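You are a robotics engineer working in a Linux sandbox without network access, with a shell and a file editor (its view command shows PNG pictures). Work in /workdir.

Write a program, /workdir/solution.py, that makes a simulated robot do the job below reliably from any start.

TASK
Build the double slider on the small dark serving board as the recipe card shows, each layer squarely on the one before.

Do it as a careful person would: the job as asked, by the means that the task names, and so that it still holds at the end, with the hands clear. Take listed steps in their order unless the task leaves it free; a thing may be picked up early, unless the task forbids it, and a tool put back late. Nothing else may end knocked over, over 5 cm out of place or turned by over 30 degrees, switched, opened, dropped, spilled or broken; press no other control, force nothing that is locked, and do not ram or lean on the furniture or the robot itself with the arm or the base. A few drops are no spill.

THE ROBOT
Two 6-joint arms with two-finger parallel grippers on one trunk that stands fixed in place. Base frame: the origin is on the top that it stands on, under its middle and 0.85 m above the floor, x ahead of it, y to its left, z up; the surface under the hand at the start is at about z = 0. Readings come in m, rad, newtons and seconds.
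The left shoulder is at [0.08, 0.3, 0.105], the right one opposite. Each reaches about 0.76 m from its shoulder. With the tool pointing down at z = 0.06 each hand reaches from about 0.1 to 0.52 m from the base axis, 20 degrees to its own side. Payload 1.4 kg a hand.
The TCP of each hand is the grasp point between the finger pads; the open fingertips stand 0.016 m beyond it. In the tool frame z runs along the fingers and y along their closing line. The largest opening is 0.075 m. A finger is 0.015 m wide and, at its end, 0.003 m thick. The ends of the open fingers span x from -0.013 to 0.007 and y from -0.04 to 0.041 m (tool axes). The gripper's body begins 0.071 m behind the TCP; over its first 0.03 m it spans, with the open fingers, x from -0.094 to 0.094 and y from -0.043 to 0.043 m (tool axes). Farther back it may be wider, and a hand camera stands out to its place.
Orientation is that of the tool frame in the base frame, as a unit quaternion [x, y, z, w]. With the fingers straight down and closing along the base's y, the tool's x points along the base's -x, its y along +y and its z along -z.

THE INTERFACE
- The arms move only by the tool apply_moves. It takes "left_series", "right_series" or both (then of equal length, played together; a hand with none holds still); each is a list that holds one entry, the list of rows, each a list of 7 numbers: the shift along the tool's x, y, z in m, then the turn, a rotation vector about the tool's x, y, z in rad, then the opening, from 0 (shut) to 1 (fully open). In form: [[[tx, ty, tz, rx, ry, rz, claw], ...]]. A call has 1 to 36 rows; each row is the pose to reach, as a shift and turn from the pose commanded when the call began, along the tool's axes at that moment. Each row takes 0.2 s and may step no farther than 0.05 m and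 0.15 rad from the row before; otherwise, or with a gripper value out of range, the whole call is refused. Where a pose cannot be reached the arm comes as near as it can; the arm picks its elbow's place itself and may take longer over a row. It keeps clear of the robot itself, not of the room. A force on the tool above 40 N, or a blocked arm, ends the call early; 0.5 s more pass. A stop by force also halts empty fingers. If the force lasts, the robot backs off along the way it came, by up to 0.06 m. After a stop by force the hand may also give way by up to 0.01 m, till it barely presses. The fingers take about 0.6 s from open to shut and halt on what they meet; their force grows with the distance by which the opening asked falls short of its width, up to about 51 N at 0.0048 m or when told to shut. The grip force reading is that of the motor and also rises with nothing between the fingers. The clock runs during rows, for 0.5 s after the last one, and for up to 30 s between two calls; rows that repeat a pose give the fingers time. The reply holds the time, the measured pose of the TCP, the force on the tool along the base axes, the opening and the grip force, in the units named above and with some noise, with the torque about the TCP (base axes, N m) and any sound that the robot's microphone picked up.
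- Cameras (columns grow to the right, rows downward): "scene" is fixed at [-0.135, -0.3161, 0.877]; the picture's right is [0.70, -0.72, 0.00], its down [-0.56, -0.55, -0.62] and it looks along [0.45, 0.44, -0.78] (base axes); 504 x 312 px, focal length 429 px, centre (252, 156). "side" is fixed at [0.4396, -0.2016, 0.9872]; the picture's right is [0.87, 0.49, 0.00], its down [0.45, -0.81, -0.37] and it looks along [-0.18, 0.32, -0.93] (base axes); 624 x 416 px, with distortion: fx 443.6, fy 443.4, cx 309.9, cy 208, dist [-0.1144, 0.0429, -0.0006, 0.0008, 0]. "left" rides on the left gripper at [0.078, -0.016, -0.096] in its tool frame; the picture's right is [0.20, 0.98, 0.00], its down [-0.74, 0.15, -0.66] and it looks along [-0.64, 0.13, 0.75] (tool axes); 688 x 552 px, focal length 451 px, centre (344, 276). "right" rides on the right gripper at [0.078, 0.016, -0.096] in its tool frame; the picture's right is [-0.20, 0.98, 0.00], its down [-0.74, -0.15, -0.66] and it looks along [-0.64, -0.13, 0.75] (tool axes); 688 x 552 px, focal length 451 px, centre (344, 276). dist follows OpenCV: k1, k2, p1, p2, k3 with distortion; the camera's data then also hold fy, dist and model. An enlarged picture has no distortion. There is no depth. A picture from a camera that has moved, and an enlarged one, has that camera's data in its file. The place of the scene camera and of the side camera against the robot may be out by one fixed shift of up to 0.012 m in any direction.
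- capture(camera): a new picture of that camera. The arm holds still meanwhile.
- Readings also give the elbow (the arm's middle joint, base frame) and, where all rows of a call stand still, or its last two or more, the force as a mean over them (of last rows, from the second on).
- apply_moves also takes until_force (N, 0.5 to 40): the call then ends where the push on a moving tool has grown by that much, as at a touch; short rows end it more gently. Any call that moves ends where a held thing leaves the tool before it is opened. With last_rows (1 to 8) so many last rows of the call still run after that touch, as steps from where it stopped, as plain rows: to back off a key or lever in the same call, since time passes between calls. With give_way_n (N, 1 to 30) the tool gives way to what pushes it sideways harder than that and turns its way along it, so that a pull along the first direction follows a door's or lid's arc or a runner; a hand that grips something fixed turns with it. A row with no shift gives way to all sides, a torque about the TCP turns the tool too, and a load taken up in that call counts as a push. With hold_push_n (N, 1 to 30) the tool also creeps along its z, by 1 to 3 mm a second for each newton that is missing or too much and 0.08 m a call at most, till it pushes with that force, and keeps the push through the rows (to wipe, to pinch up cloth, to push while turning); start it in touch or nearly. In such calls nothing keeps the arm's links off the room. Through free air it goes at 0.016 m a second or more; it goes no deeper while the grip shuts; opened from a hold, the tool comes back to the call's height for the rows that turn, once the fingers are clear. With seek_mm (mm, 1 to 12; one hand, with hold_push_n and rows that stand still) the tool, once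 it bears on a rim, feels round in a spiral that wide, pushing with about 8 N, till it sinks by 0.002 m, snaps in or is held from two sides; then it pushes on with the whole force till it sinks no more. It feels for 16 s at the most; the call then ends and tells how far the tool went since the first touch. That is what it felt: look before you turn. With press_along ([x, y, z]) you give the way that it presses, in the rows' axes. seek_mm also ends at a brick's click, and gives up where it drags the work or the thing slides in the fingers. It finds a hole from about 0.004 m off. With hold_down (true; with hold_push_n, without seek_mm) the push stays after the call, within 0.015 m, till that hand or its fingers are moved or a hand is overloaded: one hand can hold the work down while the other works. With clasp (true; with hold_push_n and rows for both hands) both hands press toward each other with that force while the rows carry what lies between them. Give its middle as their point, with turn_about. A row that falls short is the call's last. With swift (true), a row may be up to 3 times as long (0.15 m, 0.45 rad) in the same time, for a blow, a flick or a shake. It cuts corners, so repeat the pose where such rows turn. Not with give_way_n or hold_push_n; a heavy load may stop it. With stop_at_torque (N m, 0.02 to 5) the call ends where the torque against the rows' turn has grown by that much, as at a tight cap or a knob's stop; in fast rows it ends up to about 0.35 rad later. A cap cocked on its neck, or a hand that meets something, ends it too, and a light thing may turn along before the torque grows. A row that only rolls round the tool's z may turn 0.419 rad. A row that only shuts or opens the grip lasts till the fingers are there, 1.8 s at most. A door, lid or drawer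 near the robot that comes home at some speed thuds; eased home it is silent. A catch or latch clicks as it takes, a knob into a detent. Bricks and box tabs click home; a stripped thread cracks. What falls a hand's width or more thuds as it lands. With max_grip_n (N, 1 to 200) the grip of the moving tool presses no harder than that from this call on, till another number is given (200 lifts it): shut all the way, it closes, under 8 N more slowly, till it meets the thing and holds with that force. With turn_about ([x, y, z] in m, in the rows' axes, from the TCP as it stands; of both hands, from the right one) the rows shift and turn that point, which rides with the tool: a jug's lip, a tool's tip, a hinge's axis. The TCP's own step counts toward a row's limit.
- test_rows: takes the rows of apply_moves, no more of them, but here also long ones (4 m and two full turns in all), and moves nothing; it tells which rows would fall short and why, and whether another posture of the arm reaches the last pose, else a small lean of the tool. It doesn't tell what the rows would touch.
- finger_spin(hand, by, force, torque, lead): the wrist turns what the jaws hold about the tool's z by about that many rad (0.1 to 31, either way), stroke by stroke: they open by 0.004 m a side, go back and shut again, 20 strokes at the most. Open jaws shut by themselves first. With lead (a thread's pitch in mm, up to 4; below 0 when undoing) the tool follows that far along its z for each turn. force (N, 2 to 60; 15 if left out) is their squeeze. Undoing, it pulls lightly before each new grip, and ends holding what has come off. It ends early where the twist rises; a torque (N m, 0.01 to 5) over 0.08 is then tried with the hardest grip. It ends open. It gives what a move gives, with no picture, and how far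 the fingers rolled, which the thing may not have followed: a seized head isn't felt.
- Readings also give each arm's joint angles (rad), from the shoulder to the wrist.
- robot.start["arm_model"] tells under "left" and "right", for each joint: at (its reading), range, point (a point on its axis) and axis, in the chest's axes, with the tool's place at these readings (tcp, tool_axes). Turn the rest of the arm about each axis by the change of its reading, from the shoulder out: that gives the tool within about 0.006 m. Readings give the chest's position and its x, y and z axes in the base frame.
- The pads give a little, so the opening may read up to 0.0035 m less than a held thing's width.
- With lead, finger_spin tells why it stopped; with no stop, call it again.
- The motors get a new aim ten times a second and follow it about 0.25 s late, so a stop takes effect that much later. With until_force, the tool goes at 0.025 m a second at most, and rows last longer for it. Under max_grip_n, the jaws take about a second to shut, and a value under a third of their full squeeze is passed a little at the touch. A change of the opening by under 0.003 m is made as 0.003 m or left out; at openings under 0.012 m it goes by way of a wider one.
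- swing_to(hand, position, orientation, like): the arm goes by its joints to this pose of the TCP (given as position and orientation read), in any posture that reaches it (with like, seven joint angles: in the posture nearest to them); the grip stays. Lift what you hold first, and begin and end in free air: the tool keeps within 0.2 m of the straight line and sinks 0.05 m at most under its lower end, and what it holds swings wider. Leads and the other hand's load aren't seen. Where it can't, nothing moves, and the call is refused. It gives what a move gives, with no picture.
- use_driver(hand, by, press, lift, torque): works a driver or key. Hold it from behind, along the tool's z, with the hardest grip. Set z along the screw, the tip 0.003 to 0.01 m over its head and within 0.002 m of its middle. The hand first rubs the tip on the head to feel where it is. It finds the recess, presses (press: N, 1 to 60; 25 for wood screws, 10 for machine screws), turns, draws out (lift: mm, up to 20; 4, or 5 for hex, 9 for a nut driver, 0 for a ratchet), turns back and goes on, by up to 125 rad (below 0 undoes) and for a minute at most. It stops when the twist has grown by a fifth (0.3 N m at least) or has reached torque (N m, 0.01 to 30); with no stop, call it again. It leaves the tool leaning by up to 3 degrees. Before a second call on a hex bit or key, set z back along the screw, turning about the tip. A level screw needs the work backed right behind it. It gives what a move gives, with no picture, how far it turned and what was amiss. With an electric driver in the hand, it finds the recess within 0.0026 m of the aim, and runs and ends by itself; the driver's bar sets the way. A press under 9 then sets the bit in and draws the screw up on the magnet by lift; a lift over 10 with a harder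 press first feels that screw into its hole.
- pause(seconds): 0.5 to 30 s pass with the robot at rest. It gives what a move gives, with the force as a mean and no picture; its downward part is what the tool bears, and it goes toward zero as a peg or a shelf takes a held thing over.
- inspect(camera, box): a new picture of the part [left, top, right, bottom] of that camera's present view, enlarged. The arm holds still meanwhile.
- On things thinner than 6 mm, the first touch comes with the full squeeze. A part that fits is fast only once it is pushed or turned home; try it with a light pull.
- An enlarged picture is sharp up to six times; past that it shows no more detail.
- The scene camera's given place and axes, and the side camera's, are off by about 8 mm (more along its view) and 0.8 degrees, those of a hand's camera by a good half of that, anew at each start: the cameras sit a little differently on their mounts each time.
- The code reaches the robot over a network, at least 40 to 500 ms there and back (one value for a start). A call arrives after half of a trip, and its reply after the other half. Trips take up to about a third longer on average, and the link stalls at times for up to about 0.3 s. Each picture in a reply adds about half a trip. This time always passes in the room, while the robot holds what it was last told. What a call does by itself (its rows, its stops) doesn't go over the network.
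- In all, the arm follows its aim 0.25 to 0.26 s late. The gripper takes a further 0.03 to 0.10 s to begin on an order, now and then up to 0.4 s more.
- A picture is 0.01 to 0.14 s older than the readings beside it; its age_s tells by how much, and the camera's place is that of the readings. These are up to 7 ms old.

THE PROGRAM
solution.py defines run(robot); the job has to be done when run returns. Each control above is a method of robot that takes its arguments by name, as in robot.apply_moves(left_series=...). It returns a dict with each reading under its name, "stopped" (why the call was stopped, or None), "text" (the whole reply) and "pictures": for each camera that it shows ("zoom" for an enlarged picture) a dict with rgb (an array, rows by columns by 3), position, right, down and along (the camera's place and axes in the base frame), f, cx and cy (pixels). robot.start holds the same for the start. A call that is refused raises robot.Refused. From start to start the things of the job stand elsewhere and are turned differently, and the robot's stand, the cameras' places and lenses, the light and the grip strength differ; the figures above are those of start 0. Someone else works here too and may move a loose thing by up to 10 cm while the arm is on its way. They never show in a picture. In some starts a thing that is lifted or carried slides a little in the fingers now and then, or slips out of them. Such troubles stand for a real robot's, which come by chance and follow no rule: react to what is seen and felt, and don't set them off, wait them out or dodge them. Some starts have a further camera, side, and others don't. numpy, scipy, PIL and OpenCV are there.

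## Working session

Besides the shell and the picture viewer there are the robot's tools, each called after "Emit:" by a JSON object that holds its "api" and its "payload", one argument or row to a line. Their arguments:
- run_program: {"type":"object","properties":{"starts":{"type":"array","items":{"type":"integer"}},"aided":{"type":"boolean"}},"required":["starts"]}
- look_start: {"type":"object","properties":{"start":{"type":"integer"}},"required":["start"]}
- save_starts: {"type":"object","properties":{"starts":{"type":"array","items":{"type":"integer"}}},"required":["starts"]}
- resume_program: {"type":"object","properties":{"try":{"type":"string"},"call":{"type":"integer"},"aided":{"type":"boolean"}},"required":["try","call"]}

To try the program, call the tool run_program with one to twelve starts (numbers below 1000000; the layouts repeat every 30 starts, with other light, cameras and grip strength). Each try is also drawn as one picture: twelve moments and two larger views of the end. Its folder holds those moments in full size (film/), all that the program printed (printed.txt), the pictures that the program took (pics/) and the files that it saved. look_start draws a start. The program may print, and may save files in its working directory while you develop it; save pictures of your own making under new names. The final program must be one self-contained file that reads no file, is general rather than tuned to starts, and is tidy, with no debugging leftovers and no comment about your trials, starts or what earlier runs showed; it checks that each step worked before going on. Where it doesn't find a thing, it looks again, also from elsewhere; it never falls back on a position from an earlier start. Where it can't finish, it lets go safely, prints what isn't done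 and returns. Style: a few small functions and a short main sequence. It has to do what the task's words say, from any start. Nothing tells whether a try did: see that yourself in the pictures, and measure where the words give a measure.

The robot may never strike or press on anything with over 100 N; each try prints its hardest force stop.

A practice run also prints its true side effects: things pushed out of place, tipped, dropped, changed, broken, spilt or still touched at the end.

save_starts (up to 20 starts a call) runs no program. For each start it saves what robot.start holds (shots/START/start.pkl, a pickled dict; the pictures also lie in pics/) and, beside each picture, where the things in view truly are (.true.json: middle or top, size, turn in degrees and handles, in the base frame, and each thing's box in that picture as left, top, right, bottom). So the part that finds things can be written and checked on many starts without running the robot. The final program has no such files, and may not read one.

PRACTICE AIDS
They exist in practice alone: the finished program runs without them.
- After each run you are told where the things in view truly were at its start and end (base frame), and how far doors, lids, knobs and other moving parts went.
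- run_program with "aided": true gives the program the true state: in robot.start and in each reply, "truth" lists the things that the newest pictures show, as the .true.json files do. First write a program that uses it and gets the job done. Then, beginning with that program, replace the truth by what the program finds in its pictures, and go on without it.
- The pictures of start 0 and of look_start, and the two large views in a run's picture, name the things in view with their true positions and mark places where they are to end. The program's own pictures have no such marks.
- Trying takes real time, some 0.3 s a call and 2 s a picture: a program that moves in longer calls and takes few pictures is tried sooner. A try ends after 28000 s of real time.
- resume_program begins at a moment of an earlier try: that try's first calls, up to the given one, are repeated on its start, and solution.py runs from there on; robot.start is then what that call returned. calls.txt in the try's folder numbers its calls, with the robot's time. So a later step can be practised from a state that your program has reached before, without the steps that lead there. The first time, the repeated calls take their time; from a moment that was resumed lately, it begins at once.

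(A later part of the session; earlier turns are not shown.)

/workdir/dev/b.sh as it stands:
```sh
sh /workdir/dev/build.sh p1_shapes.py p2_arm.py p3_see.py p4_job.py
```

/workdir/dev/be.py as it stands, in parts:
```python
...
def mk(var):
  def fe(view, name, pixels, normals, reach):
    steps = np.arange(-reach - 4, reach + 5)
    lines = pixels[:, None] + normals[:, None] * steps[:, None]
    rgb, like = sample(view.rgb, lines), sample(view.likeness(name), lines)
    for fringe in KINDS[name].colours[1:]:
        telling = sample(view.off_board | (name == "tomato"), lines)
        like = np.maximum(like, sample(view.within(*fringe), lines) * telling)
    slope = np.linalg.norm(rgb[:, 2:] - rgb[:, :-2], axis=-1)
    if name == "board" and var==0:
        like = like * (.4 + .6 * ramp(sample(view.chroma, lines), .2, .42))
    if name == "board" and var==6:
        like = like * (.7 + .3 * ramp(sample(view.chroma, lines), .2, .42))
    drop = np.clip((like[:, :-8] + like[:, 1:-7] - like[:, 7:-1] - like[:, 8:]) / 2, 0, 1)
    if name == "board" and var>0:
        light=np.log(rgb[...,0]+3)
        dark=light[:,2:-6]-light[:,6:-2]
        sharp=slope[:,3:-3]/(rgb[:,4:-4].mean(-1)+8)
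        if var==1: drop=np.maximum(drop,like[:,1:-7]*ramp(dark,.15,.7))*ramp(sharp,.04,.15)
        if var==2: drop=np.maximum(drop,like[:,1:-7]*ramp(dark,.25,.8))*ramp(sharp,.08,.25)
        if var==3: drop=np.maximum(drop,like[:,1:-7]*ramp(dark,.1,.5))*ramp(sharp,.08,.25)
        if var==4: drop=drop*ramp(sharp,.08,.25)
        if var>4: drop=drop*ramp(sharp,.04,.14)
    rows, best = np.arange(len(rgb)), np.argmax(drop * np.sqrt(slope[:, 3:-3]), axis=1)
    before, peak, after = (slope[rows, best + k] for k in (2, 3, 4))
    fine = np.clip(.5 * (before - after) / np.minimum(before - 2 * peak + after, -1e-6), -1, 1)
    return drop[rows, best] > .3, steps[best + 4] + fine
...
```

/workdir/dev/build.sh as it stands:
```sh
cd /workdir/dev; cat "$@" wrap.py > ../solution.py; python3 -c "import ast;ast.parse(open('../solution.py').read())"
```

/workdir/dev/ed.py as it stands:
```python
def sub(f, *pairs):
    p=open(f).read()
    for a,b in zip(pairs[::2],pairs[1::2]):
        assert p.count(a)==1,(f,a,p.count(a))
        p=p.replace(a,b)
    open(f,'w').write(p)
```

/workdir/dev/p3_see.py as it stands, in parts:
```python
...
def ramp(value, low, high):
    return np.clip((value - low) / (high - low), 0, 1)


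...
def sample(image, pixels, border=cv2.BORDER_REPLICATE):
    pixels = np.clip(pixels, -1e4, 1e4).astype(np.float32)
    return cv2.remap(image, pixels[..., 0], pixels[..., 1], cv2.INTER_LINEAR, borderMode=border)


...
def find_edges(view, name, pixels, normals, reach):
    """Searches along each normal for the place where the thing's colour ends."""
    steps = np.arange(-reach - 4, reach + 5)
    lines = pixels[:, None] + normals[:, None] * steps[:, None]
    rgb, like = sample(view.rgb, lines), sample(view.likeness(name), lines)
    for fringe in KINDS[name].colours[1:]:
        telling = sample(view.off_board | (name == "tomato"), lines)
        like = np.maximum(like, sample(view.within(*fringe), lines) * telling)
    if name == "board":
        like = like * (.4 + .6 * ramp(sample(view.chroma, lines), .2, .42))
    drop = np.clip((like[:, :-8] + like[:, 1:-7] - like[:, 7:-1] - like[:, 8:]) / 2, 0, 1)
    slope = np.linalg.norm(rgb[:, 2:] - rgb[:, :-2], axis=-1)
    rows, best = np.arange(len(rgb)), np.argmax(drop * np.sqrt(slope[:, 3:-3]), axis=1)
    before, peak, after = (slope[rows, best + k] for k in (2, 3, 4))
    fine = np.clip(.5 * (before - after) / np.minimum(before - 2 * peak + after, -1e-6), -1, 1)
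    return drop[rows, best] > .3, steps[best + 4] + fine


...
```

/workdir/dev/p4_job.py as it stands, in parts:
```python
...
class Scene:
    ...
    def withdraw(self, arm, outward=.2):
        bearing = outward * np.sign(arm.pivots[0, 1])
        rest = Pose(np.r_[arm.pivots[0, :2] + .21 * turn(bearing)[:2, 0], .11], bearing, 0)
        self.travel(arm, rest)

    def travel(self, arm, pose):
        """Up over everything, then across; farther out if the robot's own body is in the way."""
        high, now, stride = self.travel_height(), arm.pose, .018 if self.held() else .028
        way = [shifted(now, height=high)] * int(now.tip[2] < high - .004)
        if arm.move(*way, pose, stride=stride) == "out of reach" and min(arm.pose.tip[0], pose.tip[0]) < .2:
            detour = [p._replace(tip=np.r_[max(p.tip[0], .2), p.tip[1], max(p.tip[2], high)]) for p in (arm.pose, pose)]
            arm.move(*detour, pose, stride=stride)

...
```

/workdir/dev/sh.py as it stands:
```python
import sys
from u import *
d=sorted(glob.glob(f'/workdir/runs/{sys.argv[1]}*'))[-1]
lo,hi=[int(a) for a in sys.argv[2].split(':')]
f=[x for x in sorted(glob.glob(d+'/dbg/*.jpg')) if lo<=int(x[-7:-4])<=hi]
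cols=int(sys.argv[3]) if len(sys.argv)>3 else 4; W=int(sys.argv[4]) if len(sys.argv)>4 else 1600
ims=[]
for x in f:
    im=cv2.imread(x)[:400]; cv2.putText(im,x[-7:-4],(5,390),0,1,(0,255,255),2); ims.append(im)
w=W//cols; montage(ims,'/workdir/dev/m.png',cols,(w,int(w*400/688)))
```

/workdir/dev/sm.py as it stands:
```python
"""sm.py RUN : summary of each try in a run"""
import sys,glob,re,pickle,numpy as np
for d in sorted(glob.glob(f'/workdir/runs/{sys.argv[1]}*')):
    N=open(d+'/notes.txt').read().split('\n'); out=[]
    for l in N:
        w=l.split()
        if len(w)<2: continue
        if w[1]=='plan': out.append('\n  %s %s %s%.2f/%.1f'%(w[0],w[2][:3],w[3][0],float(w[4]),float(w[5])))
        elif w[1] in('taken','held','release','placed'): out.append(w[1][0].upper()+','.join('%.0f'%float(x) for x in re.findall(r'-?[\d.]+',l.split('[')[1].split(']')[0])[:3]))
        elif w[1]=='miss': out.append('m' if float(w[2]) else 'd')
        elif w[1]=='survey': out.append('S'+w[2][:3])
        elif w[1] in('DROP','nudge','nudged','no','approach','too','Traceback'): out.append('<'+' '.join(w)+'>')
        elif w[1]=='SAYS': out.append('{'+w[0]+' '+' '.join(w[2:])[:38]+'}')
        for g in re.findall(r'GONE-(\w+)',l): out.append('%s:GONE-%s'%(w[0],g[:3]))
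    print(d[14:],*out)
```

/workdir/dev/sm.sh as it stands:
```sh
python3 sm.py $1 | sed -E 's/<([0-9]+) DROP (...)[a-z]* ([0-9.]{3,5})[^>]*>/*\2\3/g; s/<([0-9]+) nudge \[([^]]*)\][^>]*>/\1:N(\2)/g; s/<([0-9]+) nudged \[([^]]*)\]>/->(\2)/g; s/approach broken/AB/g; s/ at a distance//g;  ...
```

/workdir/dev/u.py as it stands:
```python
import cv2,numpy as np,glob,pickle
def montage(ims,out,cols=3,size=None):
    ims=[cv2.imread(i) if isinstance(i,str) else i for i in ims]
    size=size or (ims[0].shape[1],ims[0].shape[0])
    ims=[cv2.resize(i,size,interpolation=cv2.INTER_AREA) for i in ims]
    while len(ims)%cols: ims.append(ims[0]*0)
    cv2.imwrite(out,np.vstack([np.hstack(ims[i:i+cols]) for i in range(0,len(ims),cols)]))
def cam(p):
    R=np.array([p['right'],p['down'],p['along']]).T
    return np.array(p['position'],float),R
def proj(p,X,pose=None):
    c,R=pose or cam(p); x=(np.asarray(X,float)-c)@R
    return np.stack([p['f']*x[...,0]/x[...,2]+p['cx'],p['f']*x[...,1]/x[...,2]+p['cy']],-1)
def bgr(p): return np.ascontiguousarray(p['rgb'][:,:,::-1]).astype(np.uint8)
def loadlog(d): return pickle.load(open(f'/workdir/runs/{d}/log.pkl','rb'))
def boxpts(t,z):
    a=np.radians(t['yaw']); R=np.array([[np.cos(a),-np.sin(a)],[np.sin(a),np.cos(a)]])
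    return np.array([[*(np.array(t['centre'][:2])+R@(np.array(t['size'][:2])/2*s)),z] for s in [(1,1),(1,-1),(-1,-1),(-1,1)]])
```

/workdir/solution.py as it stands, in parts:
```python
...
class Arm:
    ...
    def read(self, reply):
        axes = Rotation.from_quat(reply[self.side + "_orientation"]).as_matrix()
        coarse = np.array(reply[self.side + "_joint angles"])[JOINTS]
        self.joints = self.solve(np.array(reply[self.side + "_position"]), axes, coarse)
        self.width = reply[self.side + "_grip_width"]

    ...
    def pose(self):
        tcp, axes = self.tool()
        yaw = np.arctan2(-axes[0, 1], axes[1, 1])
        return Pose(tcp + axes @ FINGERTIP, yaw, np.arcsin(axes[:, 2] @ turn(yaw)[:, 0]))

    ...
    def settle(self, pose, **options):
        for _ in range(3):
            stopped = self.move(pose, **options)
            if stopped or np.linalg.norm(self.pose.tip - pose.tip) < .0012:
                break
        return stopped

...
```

```bash
cd /workdir/dev; python3 - <<'E'
from ed import sub
sub('p3_see.py',
'''        like = like * (.4 + .6 * ramp(sample(view.chroma, lines), .2, .42))
''','''        like = like * (.7 + .3 * ramp(sample(view.chroma, lines), .2, .42))
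''',
'''    rows, best = np.arange(len(rgb))''','''    if name == "board":  # its mirror image in the glossy table fades out without a sharp edge
        drop *= ramp(slope[:, 3:-3] / (rgb[:, 4:-4].mean(-1) + 8), .04, .14)
    rows, best = np.arange(len(rgb))''')
sub('p4_job.py',
'''        self.travel(arm, rest)
''','''        for _ in range(3):
            self.travel(arm, rest)
            if np.linalg.norm(arm.pose.tip - rest.tip) < .03:
                return
''')
E
sh b.sh; python3 -c "import ast;ast.parse(open('/workdir/solution.py').read())"
```

```text
(no output)
```

Emit:
{"api": "run_program", "payload": {
  "starts": [39,45,69,75,68,78]
}}

```text
start 39: the program ran to its end; ended at 482 s after 283 calls; force stops 0; side effects: none; picture: runs/037_start39/film.png
truly, at the start (base frame, m): slider heel middle [0.26, -0.115, 0.012]; lettuce leaf middle [0.238, 0.129, 0.013], its own corners [[0.217, 0.157, 0.013], [0.211, 0.107, 0.013], [0.258, 0.102, 0.013], [0.265, 0.15, 0.013]], 100% lying open; tomato slice middle [0.149, 0.141, 0.017]; slider patty middle [0.264, -0.195, 0.011]; slider patty middle [0.355, -0.187, 0.01]; cheddar slice middle [0.139, 0.061, 0.013], its own corners [[0.116, 0.091, 0.013], [0.109, 0.038, 0.013], [0.162, 0.031, 0.013], [0.168, 0.084, 0.013]], 100% lying open; cheddar slice middle [0.228, 0.05, 0.013], its own corners [[0.203, 0.078, 0.013], [0.2, 0.025, 0.013], [0.253, 0.021, 0.013], [0.256, 0.075, 0.013]], 100% lying open; slider crown middle [0.35, -0.112, 0.015]; serving board middle [0.377, 0.026, 0.01], turned 3.0 degrees; bun tray middle [0.307, -0.152, 0.006], turned -88.0 degrees; garnish tray middle [0.188, 0.095, 0.006], turned -97.0 degrees; recipe card middle [0.604, 0.055, 0.133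], turned -91.0 degrees
truly, at the end (base frame, m): slider heel middle [0.377, 0.025, 0.027]; lettuce leaf middle [0.376, 0.025, 0.036], its own corners [[0.341, 0.021, 0.036], [0.382, -0.009, 0.036], [0.409, 0.03, 0.036], [0.37, 0.059, 0.036]], 100% lying open; tomato slice middle [0.377, 0.026, 0.041]; slider patty middle [0.38, 0.028, 0.053]; slider patty middle [0.379, 0.026, 0.067]; cheddar slice middle [0.38, 0.026, 0.075], its own corners [[0.343, 0.02, 0.075], [0.386, -0.011, 0.075], [0.417, 0.032, 0.074], [0.374, 0.063, 0.073]], 100% lying open; cheddar slice middle [0.381, 0.025, 0.06], its own corners [[0.344, 0.019, 0.06], [0.387, -0.012, 0.059], [0.419, 0.03, 0.058], [0.376, 0.062, 0.059]], 100% lying open; slider crown middle [0.379, 0.028, 0.087]; serving board middle [0.377, 0.026, 0.01], turned 3.0 degrees; bun tray middle [0.307, -0.152, 0.006], turned -88.0 degrees; garnish tray middle [0.19, 0.095, 0.006], turned -97.0 degrees; recipe card middle [0.604, 0.055, 0.133], turned -91.0 degrees

start 45: the program ran to its end; ended at 441 s after 264 calls; force stops 0; side effects: none; picture: runs/037_start45/film.png
truly, at the start (base frame, m): slider heel middle [0.227, -0.211, 0.012]; lettuce leaf middle [0.326, 0.155, 0.013], its own corners [[0.31, 0.186, 0.013], [0.295, 0.138, 0.013], [0.341, 0.125, 0.013], [0.356, 0.171, 0.013]], 100% lying open; tomato slice middle [0.24, 0.181, 0.017]; slider patty middle [0.227, -0.291, 0.011]; slider patty middle [0.318, -0.288, 0.01]; cheddar slice middle [0.216, 0.105, 0.013], its own corners [[0.199, 0.138, 0.013], [0.183, 0.088, 0.013], [0.234, 0.072, 0.013], [0.25, 0.123, 0.013]], 100% lying open; cheddar slice middle [0.302, 0.078, 0.013], its own corners [[0.282, 0.11, 0.013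], [0.27, 0.059, 0.013], [0.322, 0.046, 0.013], [0.334, 0.098, 0.013]], 100% lying open; slider crown middle [0.317, -0.212, 0.015]; serving board middle [0.39, -0.076, 0.01], turned -1.0 degrees; bun tray middle [0.271, -0.25, 0.006], turned -91.0 degrees; garnish tray middle [0.271, 0.13, 0.006], turned -107.0 degrees; recipe card middle [0.606, -0.069, 0.133], turned -82.0 degrees
truly, at the end (base frame, m): slider heel middle [0.39, -0.075, 0.028]; lettuce leaf middle [0.368, -0.085, 0.032], its own corners [[0.337, -0.07, 0.023], [0.358, -0.116, 0.021], [0.397, -0.099, 0.037], [0.378, -0.054, 0.037]], 100% lying open; tomato slice middle [0.237, 0.181, 0.017]; slider patty middle [0.227, -0.291, 0.011]; slider patty middle [0.318, -0.288, 0.01]; cheddar slice middle [0.215, 0.105, 0.013], its own corners [[0.197, 0.138, 0.013], [0.181, 0.087, 0.013], [0.232, 0.071, 0.013], [0.248, 0.122, 0.013]], 100% lying open; cheddar slice middle [0.301, 0.079, 0.013], its own corners [[0.281, 0.11, 0.013], [0.269, 0.059, 0.013], [0.321, 0.047, 0.013], [0.333, 0.099, 0.013]], 100% lying open; slider crown middle [0.317, -0.212, 0.015]; serving board middle [0.39, -0.076, 0.01], turned -1.0 degrees; bun tray middle [0.271, -0.25, 0.006], turned -91.0 degrees; garnish tray middle [0.269, 0.13, 0.006], turned -107.0 degrees; recipe card middle [0.606, -0.069, 0.133], turned -82.0 degrees
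Not done: the lettuce will not sit squarely on the stack. Still to be stacked: lettuce, tomato, patty, cheddar, patty, cheddar, crown.

start 69: the program ran to its end; ended at 500 s after 245 calls; force stops 0; side effects: none; picture: runs/037_start69/film.png
truly, at the start (base frame, m): slider heel middle [0.26, -0.115, 0.012]; lettuce leaf middle [0.238, 0.129, 0.013], its own corners [[0.217, 0.157, 0.013], [0.211, 0.107, 0.013], [0.258, 0.102, 0.013], [0.265, 0.15, 0.013]], 100% lying open; tomato slice middle [0.149, 0.141, 0.017]; slider patty middle [0.264, -0.195, 0.011]; slider patty middle [0.355, -0.187, 0.01]; cheddar slice middle [0.139, 0.061, 0.013], its own corners [[0.116, 0.091, 0.013], [0.109, 0.038, 0.013], [0.162, 0.031, 0.013], [0.168, 0.084, 0.013]], 100% lying open; cheddar slice middle [0.228, 0.05, 0.013], its own corners [[0.203, 0.078, 0.013], [0.2, 0.025, 0.013], [0.253, 0.021, 0.013], [0.256, 0.075, 0.013]], 100% lying open; slider crown middle [0.35, -0.112, 0.015]; serving board middle [0.377, 0.026, 0.01], turned 3.0 degrees; bun tray middle [0.307, -0.152, 0.006], turned -88.0 degrees; garnish tray middle [0.188, 0.095, 0.006], turned -97.0 degrees; recipe card middle [0.604, 0.055, 0.133], turned -91.0 degrees
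truly, at the end (base frame, m): slider heel middle [0.376, 0.026, 0.027]; lettuce leaf middle [0.374, 0.023, 0.035], its own corners [[0.339, 0.019, 0.036], [0.38, -0.011, 0.036], [0.408, 0.028, 0.035], [0.369, 0.057, 0.035]], 100% lying open; tomato slice middle [0.377, 0.027, 0.041]; slider patty middle [0.378, 0.027, 0.052]; slider patty middle [0.377, 0.03, 0.067]; cheddar slice middle [0.38, 0.027, 0.059], its own corners [[0.343, 0.021, 0.06], [0.386, -0.01, 0.06], [0.418, 0.032, 0.057], [0.375, 0.064, 0.058]], 100% lying open; cheddar slice middle [0.381, 0.026, 0.075], its own corners [[0.344, 0.02, 0.075], [0.387, -0.01, 0.074], [0.418, 0.032, 0.072], [0.375, 0.064, 0.073]], 100% lying open; slider crown middle [0.375, 0.028, 0.087]; serving board middle [0.377, 0.026, 0.01], turned 3.0 degrees; bun tray middle [0.307, -0.152, 0.006], turned -88.0 degrees; garnish tray middle [0.192, 0.094, 0.006], turned -97.0 degrees; recipe card middle [0.604, 0.055, 0.133], turned -91.0 degrees

start 75: the program ran to its end; ended at 1511 s after 843 calls; force stops 0; side effects: none; picture: runs/037_start75/film.png
truly, at the start (base frame, m): slider heel middle [0.227, -0.211, 0.012]; lettuce leaf middle [0.326, 0.155, 0.013], its own corners [[0.31, 0.186, 0.013], [0.295, 0.138, 0.013], [0.341, 0.125, 0.013], [0.356, 0.171, 0.013]], 100% lying open; tomato slice middle [0.24, 0.181, 0.017]; slider patty middle [0.227, -0.291, 0.011]; slider patty middle [0.318, -0.288, 0.01]; cheddar slice middle [0.216, 0.105, 0.013], its own corners [[0.199, 0.138, 0.013], [0.183, 0.088, 0.013], [0.234, 0.072, 0.013], [0.25, 0.123, 0.013]], 100% lying open; cheddar slice middle [0.302, 0.078, 0.013], its own corners [[0.282, 0.11, 0.013], [0.27, 0.059, 0.013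], [0.322, 0.046, 0.013], [0.334, 0.098, 0.013]], 100% lying open; slider crown middle [0.317, -0.212, 0.015]; serving board middle [0.39, -0.076, 0.01], turned -1.0 degrees; bun tray middle [0.271, -0.25, 0.006], turned -91.0 degrees; garnish tray middle [0.271, 0.13, 0.006], turned -107.0 degrees; recipe card middle [0.606, -0.069, 0.133], turned -82.0 degrees
truly, at the end (base frame, m): slider heel middle [0.391, -0.078, 0.027]; lettuce leaf middle [0.411, -0.107, 0.035], its own corners [[0.412, -0.078, 0.036], [0.419, -0.11, 0.022], [0.426, -0.131, 0.04], [0.403, -0.091, 0.037]], 51% lying open; tomato slice middle [0.392, -0.077, 0.041]; slider patty middle [0.391, -0.079, 0.052]; slider patty middle [0.39, -0.075, 0.067]; cheddar slice middle [0.396, -0.074, 0.059], its own corners [[0.359, -0.076, 0.058], [0.398, -0.112, 0.063], [0.434, -0.073, 0.058], [0.395, -0.037, 0.053]], 100% lying open; cheddar slice middle [0.371, 0.011, 0.02], its own corners [[0.363, -0.007, 0.048], [0.351, 0.038, 0.026], [0.388, 0.036, 0.003], [0.397, -0.013, 0.022]], 62% lying open; slider crown middle [0.317, -0.212, 0.015]; serving board middle [0.39, -0.076, 0.01], turned -1.0 degrees; bun tray middle [0.271, -0.25, 0.006], turned -91.0 degrees; garnish tray middle [0.276, 0.123, 0.006], turned -100.0 degrees; recipe card middle [0.606, -0.069, 0.133], turned -82.0 degrees
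Not done: the cheddar will not sit squarely on the stack. Still to be stacked: cheddar, crown.

start 68: the program ran to its end; ended at 515 s after 284 calls; force stops 0; side effects: none; picture: runs/037_start68/film.png
truly, at the start (base frame, m): slider heel middle [0.268, -0.206, 0.012]; lettuce leaf middle [0.279, 0.188, 0.013], its own corners [[0.253, 0.213, 0.013], [0.256, 0.162, 0.013], [0.304, 0.166, 0.013], [0.301, 0.214, 0.013]], 100% lying open; tomato slice middle [0.189, 0.184, 0.017]; slider patty middle [0.264, -0.286, 0.011]; slider patty middle [0.356, -0.288, 0.01]; cheddar slice middle [0.193, 0.104, 0.013], its own corners [[0.166, 0.129, 0.013], [0.168, 0.076, 0.013], [0.221, 0.079, 0.013], [0.219, 0.132, 0.013]], 100% lying open; cheddar slice middle [0.283, 0.109, 0.013], its own corners [[0.254, 0.132, 0.013], [0.26, 0.079, 0.013], [0.313, 0.085, 0.013], [0.307, 0.139, 0.013]], 100% lying open; slider crown middle [0.358, -0.212, 0.015]; serving board middle [0.338, -0.054, 0.01], turned -3.0 degrees; bun tray middle [0.311, -0.248, 0.006], turned -93.0 degrees; garnish tray middle [0.236, 0.146, 0.006], turned -87.0 degrees; recipe card middle [0.574, 0.014, 0.133], turned -104.0 degrees
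truly, at the end (base frame, m): slider heel middle [0.339, -0.054, 0.027]; lettuce leaf middle [0.336, -0.055, 0.036], its own corners [[0.301, -0.051, 0.035], [0.334, -0.09, 0.035], [0.37, -0.059, 0.036], [0.339, -0.021, 0.036]], 100% lying open; tomato slice middle [0.341, -0.056, 0.041]; slider patty middle [0.341, -0.055, 0.052]; slider patty middle [0.339, -0.053, 0.067]; cheddar slice middle [0.342, -0.054, 0.059], its own corners [[0.304, -0.051, 0.059], [0.339, -0.091, 0.059], [0.379, -0.057, 0.058], [0.345, -0.016, 0.058]], 100% lying open; cheddar slice middle [0.339, -0.054, 0.075], its own corners [[0.302, -0.051, 0.074], [0.336, -0.091, 0.073], [0.377, -0.057, 0.074], [0.343, -0.016, 0.074]], 100% lying open; slider crown middle [0.339, -0.055, 0.087]; serving board middle [0.338, -0.054, 0.01], turned -3.0 degrees; bun tray middle [0.311, -0.248, 0.006], turned -93.0 degrees; garnish tray middle [0.239, 0.146, 0.006], turned -87.0 degrees; recipe card middle [0.574, 0.014, 0.133], turned -104.0 degrees

start 78: the program ran to its end; ended at 614 s after 398 calls; force stops 0; side effects: none; picture: runs/037_start78/film.png
truly, at the start (base frame, m): slider heel middle [0.243, -0.22, 0.012]; lettuce leaf middle [0.312, 0.167, 0.013], its own corners [[0.293, 0.196, 0.013], [0.284, 0.146, 0.013], [0.331, 0.139, 0.013], [0.34, 0.186, 0.013]], 100% lying open; tomato slice middle [0.224, 0.183, 0.017]; slider patty middle [0.245, -0.3, 0.011]; slider patty middle [0.336, -0.296, 0.01]; cheddar slice middle [0.21, 0.104, 0.013], its own corners [[0.188, 0.135, 0.013], [0.179, 0.083, 0.013], [0.231, 0.073, 0.013], [0.241, 0.125, 0.013]], 100% lying open; cheddar slice middle [0.298, 0.088, 0.013], its own corners [[0.275, 0.117, 0.013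], [0.269, 0.065, 0.013], [0.322, 0.058, 0.013], [0.328, 0.112, 0.013]], 100% lying open; slider crown middle [0.333, -0.22, 0.015]; serving board middle [0.347, -0.068, 0.01], turned 12.0 degrees; bun tray middle [0.288, -0.259, 0.006], turned -89.0 degrees; garnish tray middle [0.261, 0.135, 0.006], turned -100.0 degrees; recipe card middle [0.567, -0.091, 0.133], turned -99.0 degrees
truly, at the end (base frame, m): slider heel middle [0.347, -0.067, 0.027]; lettuce leaf middle [0.358, -0.048, 0.033], its own corners [[0.323, -0.045, 0.035], [0.357, -0.083, 0.036], [0.39, -0.052, 0.027], [0.357, -0.017, 0.024]], 100% lying open; tomato slice middle [0.347, -0.068, 0.041]; slider patty middle [0.348, -0.068, 0.052]; slider patty middle [0.347, -0.066, 0.067]; cheddar slice middle [0.351, -0.068, 0.075], its own corners [[0.313, -0.066, 0.073], [0.349, -0.105, 0.07], [0.388, -0.071, 0.073], [0.353, -0.031, 0.075]], 100% lying open; cheddar slice middle [0.351, -0.073, 0.059], its own corners [[0.314, -0.069, 0.059], [0.347, -0.109, 0.056], [0.388, -0.077, 0.059], [0.355, -0.035, 0.06]], 100% lying open; slider crown middle [0.346, -0.067, 0.088]; serving board middle [0.347, -0.068, 0.01], turned 12.0 degrees; bun tray middle [0.288, -0.259, 0.006], turned -89.0 degrees; garnish tray middle [0.264, 0.134, 0.006], turned -100.0 degrees; recipe card middle [0.567, -0.091, 0.133], turned -99.0 degrees
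```

```bash
cd /workdir/dev; sh sm.sh 037 | cut -c1-420 | grep -v "pat r\|hee r\|cro r" | head -70
```

```text
037_start39 Shee Sboa 
  38 let l0.15/-1.0 m d T2,-0,0 H2,-0,0 m m d R2,-0,0 P5,3,35 73:N(4.5 4. ) m m d ->( 2.5 -1.2) 
  88 tom l0.10/0.8 m d T-0,0,-3 H-2,-0,-4 m d d 116:GONE-cro m d R3,1,-6 P-0,-1,38 
  160 che l0.15/-0.7 m d T-0,0,0 H-0,0,-0 m d R-0,0,0 P3,-2,59 
  215 che l0.15/-0.5 m d T-0,-0,-0 H-0,0,0 m d R-0,-0,0 P2,-1,74 
037_start45 Shee 
  38 let l0.25/-1.4 m m d T1,0,0 H1,0,0 m m m d R1,0,0 P-12,-4,36 78:N(-10. -3.1) m m d ->(-9.5 -5.8) 94:N(-9.5 -5.8) m d d 106:N(-13.1 -5.8) m m d ->(-9.8 -8.3) 125:N(-9.8 -8.3) m d ->(-11.8 -8.8) 140:N(-11.8 -8.8) m d d ->(-14.2 -9.1) 161:N(-14.2 -9.1) m m d ->(-15.2 -9.6) 179:N(-15.2 -9.6) m d ->(-16.3 -9.1) 196:N(-16.3 -9.1) m d ->(-17. -8.4) 209:N(-17. -8.4) m m d d ->(-16.8 -7.6) 230:N(-16.8 -7.6) m m 245:GONE-
037_start68 Shee Sboa 
  46 let l0.15/-1.1 m m d T0,-0,-0 H0,-0,0 m d R0,-0,0 P-1,-2,36 
  81 tom l0.20/0.7 m d T-0,-0,-4 H-1,0,-4 m d R-0,-0,-3 P2,-2,38 
  137 che l0.15/-0.6 m m d {left} T-0,-0,-0 H-0,-0,-0 m d d R-0,0,-0 P3,1,59 
  204 che l0.15/-0.8 m m d T-0,-0,0 H-0,-0,0 m m m d d R-0,-0,-0 P1,-0,74 
037_start69 Shee 
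  38 let l0.15/-1.0 m d T0,-0,0 H0,0,-0 m m m d R0,0,-0 P-2,-4,35 
  74 tom l0.10/0.8 m d T0,0,-2 H-0,0,-2 m d R2,0,-3 P-1,0,38 
  121 che l0.15/-0.5 m d T0,-0,-0 H0,-0,0 m d R0,-0,0 P3,-1,59 
  181 che l0.15/-0.7 m m d T-1,-0,-0 H-1,-0,0 m d R-1,-0,0 P3,-1,74 
037_start75 Shee 
  51 let l0.25/-1.4 m m d T0,-0,-0 71:GONE-let H0,-0,-0 Slet 
  76 let l0.25/-1.4 m m d T-1,0,0 94:GONE-let H-1,0,0 Slet 
  99 let l0.25/-1.4 m d T1,0,-0 117:GONE-tom H1,-0,-0 119:GONE-let <119 AB> Slet 
  124 let l0.25/-0.3 m m m d T-2,-0,0 148:GONE-let H-2,-0,0 Slet 
  153 let l0.25/0.3 160:GONE-let <160 AB 0.008016> 
  160 let l0.25/0.3 m d T-2,-0,0 175:GONE-let H-2,-0,0 Slet Sgli Slet Sgli Slet Sgli Slet Sgli Slet 
  201 let l0.25/0.7 m m m d T0,-0,-0 H0,0,0 m m m m d d R0,0,0 P-2,0,36 
  249 tom l0.40/0.3 m m m d T-1,0,-6 H-0,0,-6 m m d R-1,0,-7 P1,-0,38 
  318 che l0.30/-1.0 m m d T0,0,0 H0,-0,-0 338:GONE-che <338 AB> Sche 
  343 che l0.30/-1.0 m m d T-0,-0,-0 H-0,0,-0 m m d d R-0,-0,-0 P4,2,58 
  414 che l0.35/-1.0 m m m d T0,-0,-0 H0,-0,0 442:GONE-che <442 AB> Sche 
  447 che l0.35/-1.0 m m m d T-2,0,0 468:GONE-che H-2,0,0 Sche 
  473 che l0.35/-1.0 m d T-3,0,0 H-3,-0,0 m m m 507:GONE-che <507 AB 0> Sche 
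  512 che l0.35/-1.0 m m d T-0,0,0 H-0,-0,0 m 544:GONE-che <544 AB 0> Sche 
  549 che l0.35/-0.9 m m d T1,-0,-0 569:GONE-che H1,-0,-0 Sche 
  574 che l0.35/-0.9 m m d T-1,-0,-0 H-1,-0,0 593:GONE-che <593 AB> Sche 
  598 che l0.35/-0.9 m m d T0,0,-0 616:GONE-che H0,0,-0 Sche 
  621 che l0.35/-1.0 m m d T1,0,-0 H1,-0,-0 m d R1,-0,0 652:GONE-che P0,-0,74 Sche Sgli Sche Sche Sche Sgli Sche Sche Sgli Sche Sche Sche Sche Sche Sche Sche Sgli Sche 
  701 che l0.30/0.2 705:GONE-che <705 AB> Sche Sgli Sche Sche Sche Sgli Sche Sche Sgli Sche Sche Sche Sche Sche Sche Sche 
  746 che l0.30/0.2 750:GONE-che <750 AB> Sche Sgli Sche Sche Sche Sgli Sche Sche Sgli Sche Sche Sche Sche Sche Sche Sche 
  791 che l0.30/0.2 795:GONE-che <795 AB> Sche Sgli Sche Sche Sche Sgli Sche Sgli Sche Sgli Sche Sche Sche Sche Sche Sche Sche 
  838 che l0.30/0.2 842:GONE-che <842 AB>
037_start78 Shee Sboa 
  44 let l0.20/-1.3 m m d T1,-0,-0 H1,-0,0 m d R1,-0,-0 P-4,-5,35 73:N(-2.9 -6.6) m m d ->(-6.1 -0.5) 90:N(-6.1 -0.5) m m d ->(-0.5 6.9) 
  105 tom l0.35/0.4 m m m d T-1,0,-3 H-1,-0,-3 m m m m d R0,-0,-4 P1,-1,38 
  174 che l0.25/-1.0 m d T-0,0,0 H-0,-0,0 200:GONE-che <200 AB 0.012> Sche 
  205 che l0.25/-1.0 m d T-0,-0,0 H-0,-0,-0 m m m m d d R-0,-0,0 P2,-5,59 
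  279 che l0.30/-0.9 m d T1,0,-0 H1,-0,-0 301:GONE-che <301 AB> Sche 
  306 che l0.30/-0.9 m d T-0,-0,0 325:GONE-che H-0,-0,0 Sche 
  330 che l0.25/-0.8 m d T0,-0,0 H0,0,0 m m m d d R0,-0,0 P2,0,73 
```

```bash
cd /workdir/dev; python3 sh.py 037_start78 68:106 5 1700; cp m.png m1.png; python3 sh.py 037_start45 70:125 5 1700; grep -v "fill\|look\|try" ../runs/037_start78/notes.txt | awk '$1>=66 && $1<=106' | cut -c1-100
```

```text
67   miss 0.012 [-1.1  0.1 -0.9]
70   miss 0 [ 0.7 -0.3 -1.6]
70 arrived [ 0.2 -0.8 -1.6]
70 release [ 0.7 -0.  -0.  22. ] 0.018 1
73 placed [   -4.1    -5.2    35.1 -1090.3]
73 nudge [-2.9 -6.6] [ 3.4 -6.4]
80   miss 0.016 [ 0.5 -3.6  2.5]
82   miss 0.016 [ 0.1 -0.7  1. ]
84   miss 0 [-0.2  0.3 -1.1]
84 arrived [ 0.1  0.3 -1.1]
90 nudged [-6.1 -0.5]
90 nudge [-6.1 -0.5] [-3.4 -5.1]
95   miss 0.016 [-0.3 -2.   0.2]
97   miss 0.016 [ 0.   0.2 -0. ]
101   miss 0 [-1.3  0.4 -1.2]
101 arrived [-0.5  1.2 -1.2]
105 nudged [-0.5  6.9]
105 stacked 1
105 plan tomato left 0.35 0.4189 0.01863
```

View /workdir/dev/m1.png

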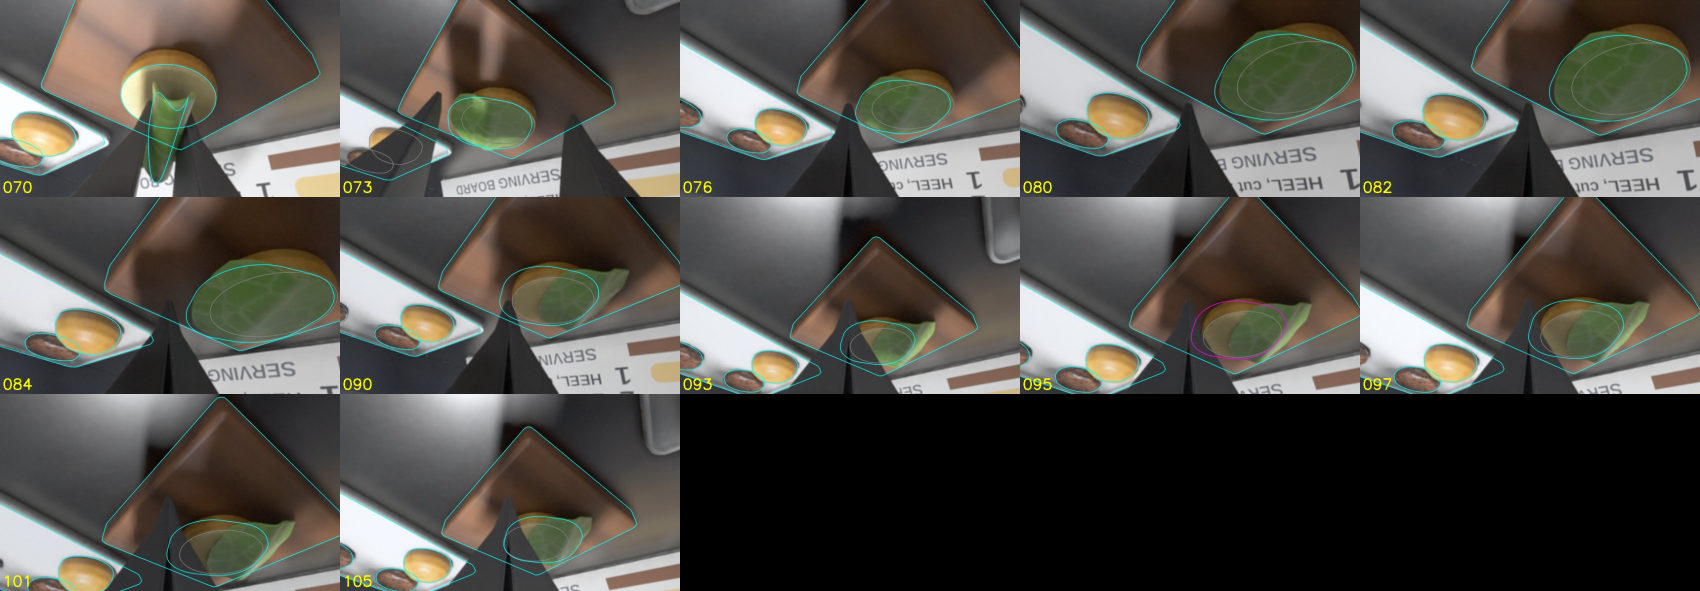

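View /workdir/dev/m.png

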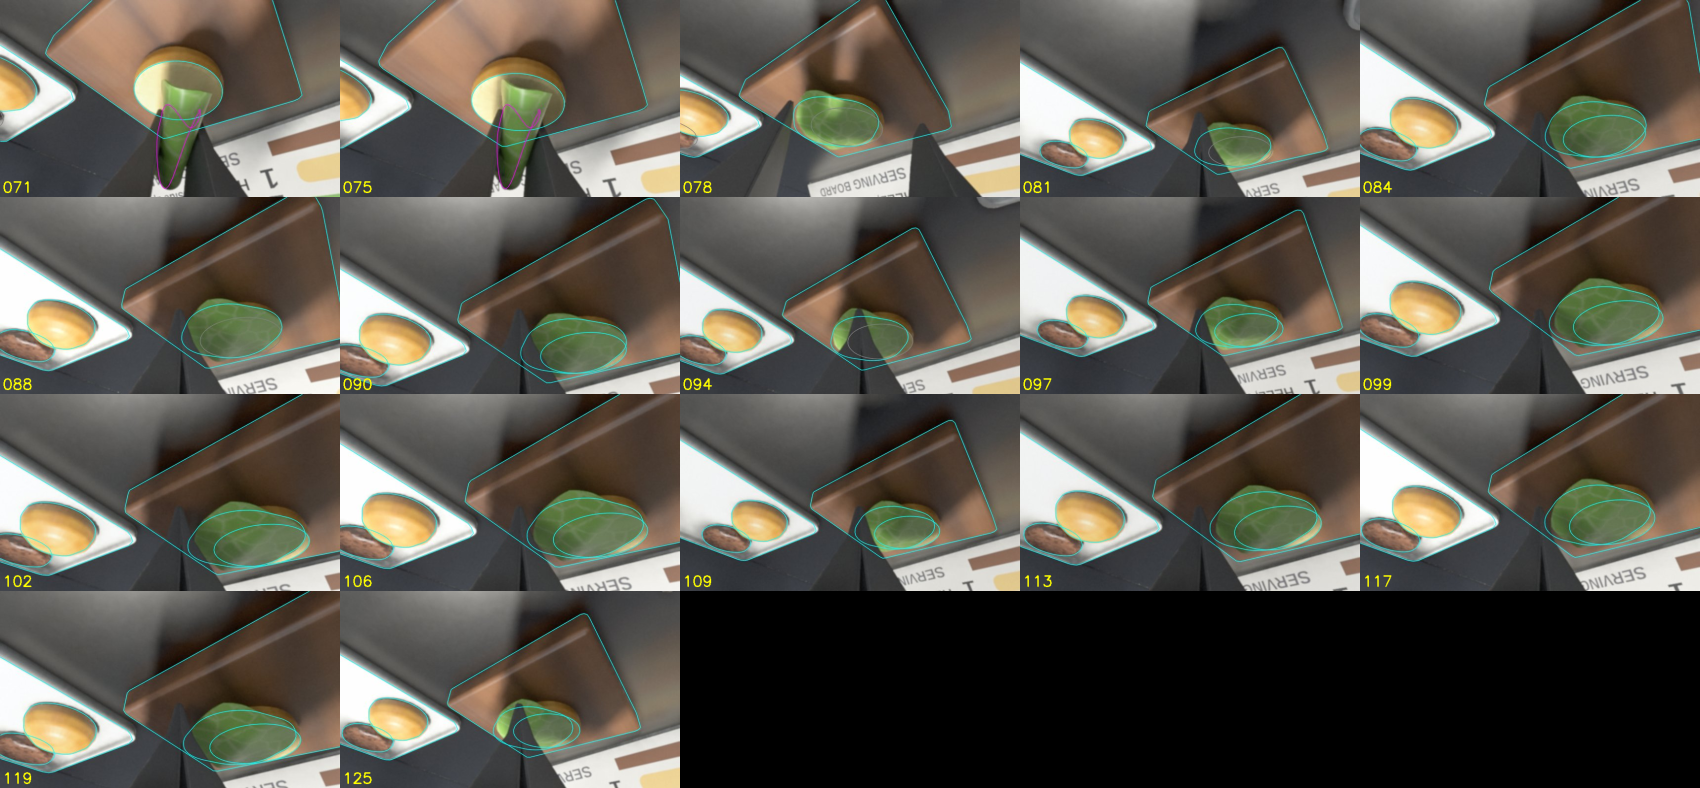

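```bash
cd /workdir/dev; ls; wc -l p1.py p2.py p3.py p4.py wrap.py; cat p1.py
```

```text
arm0.py
b.sh
ba.pkl
ba.py
base.py
be.py
bf.py
bg.py
build.sh
col.py
cr.py
cs.py
ds.py
e1.py
e2.py
e3.py
e4.py
e5.py
ed.py
em.py
ev.py
fe.py
final.py
fing.pkl
fing.py
fm.py
fr.py
ft.py
jt.py
kin.py
lag.py
lf.py
lg.py
lk.py
lo.py
ls.py
m.png
m1.png
m2.png
mont.py
mv.py
p1_shapes.py
p1_shapes_v4.py
p1_shapes_v5.py
p1_v3.py
p2_arm.py
p2_arm_v4.py
p2_arm_v5.py
p2_v2.py
p2_v3.py
p3_see.py
p3_see_v4.py
p3_see_v5.py
p3_v2.py
p3_v3.py
p4_job.py
p4_job_v4.py
p4_job_v5.py
p4_v1.py
p4_v2.py
p4_v3.py
pf.py
pl.py
pv.py
rb.py
rp.py
rq.py
sh.py
show.py
shp.py
sil.py
sm.py
sm.sh
so.py
sol_026.py
spk.py
st.py
stats.py
t1.py
t2.py
t3.py
t4.py
tt.py
tx.py
u.py
wrap.py
x1.py
x10.py
x2.py
x3.py
x4.py
x5.py
x6.py
x7.py
x8.py
x9.py
  39 wrap.py
  39 totalwc: p1.py: No such file or directory
wc: p2.py: No such file or directory
wc: p3.py: No such file or directory
wc: p4.py: No such file or directory
cat: p1.py: No such file or directory
```

```bash
cd /workdir/dev; cat p3.py
```

```text
cat: p3.py: No such file or directory
```

```bash
cd /workdir/dev; cat p4.py; cat wrap.py; cat b.sh; cat sm.sh
```

```text
# ======== development wrapper
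import pickle, traceback, os, re
LOG, NOTES, FRAMES = [], [], []
np.set_printoptions(precision=1, suppress=True, linewidth=200)
def note(*a):
    NOTES.append('%d ' % len(LOG) + ' '.join('%.4g' % x if isinstance(x, float) else str(x) for x in a))
def debug(world, view, support, gone={}):
    view.arm = view.hand.arm
    note('  look', view.arm.side[0], *['%s %.2f/%.2f' % (t.name[:3], *s) for t, s in support.items()], *['GONE-%s %.2f/%.2f' % (t.name, *s) for t, s in gone.items()])
    cam = view.camera(); im = (255 * (np.clip(view.rgb[:, :, ::-1], 0, 255) / 255) ** .7).astype(np.uint8).copy()
    for t in world.known():
        o, a = t.frame()
        if ((o + SURFACE[t.name] @ a.T - cam[0]) @ cam[1][:, 2]).min() < .02: continue
        px = silhouette(view, t, cam)[1]
        col = (128, 128, 128) if t not in support else (255, 255, 0) if support[t][0] > .5 else (255, 0, 255)
        cv2.polylines(im, [(np.clip(px, -2e3, 2e3) * 16).astype(np.int32)], True, col, 1, cv2.LINE_AA, 4)
    cv2.putText(im, '%d %s' % (len(LOG), view.arm.side), (5, 540), 0, 1, (0, 255, 255), 2)
    os.makedirs(OUT + 'dbg', exist_ok=True); cv2.imwrite(OUT + 'dbg/%03d.jpg' % len(LOG), im[:, :], [1, 85])
    FRAMES.append((len(LOG), view.arm.side, view.arm.tool(), [(t.name, t.position, t.yaw, type(t.carrier).__name__) for t in world.known()]))
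OUT = ''
class Rec:
    def __init__(s, r): s.r = r; s.start = r.start; s.Refused = r.Refused; s.first = r.start
    def __getattr__(s, n):
        def f(**k):
            rep = getattr(s.r, n)(**k); LOG.append((n, k, rep))
            if n == 'apply_moves':
                for l in rep['text'].split('\n'):
                    if not re.match(r'(time_s|head pan|left_|right_|chest|stops so far|(left|right) joints allow)', l): note('SAYS', l[:170])
            return rep
        return f
_run = run
def run(robot):
    try: _run(Rec(robot))
    except Exception: note(traceback.format_exc()); print(traceback.format_exc()[-600:])
    finally:
        open(OUT + 'notes.txt', 'w').write('\n'.join(NOTES) + '\n')
        if not OUT: pickle.dump((robot.start, LOG, FRAMES), open('log.pkl', 'wb'))
sh /workdir/dev/build.sh p1_shapes.py p2_arm.py p3_see.py p4_job.py
python3 sm.py $1 | sed -E 's/<([0-9]+) DROP (...)[a-z]* ([0-9.]{3,5})[^>]*>/*\2\3/g; s/<([0-9]+) nudge \[([^]]*)\][^>]*>/\1:N(\2)/g; s/<([0-9]+) nudged \[([^]]*)\]>/->(\2)/g; s/approach broken/AB/g; s/ at a distance//g; s/\{[0-9]+ stopped in row [0-9]+ \([a-z]+ hand\): the held?\}/{left}/g'cat: p4.py: No such file or directory
```

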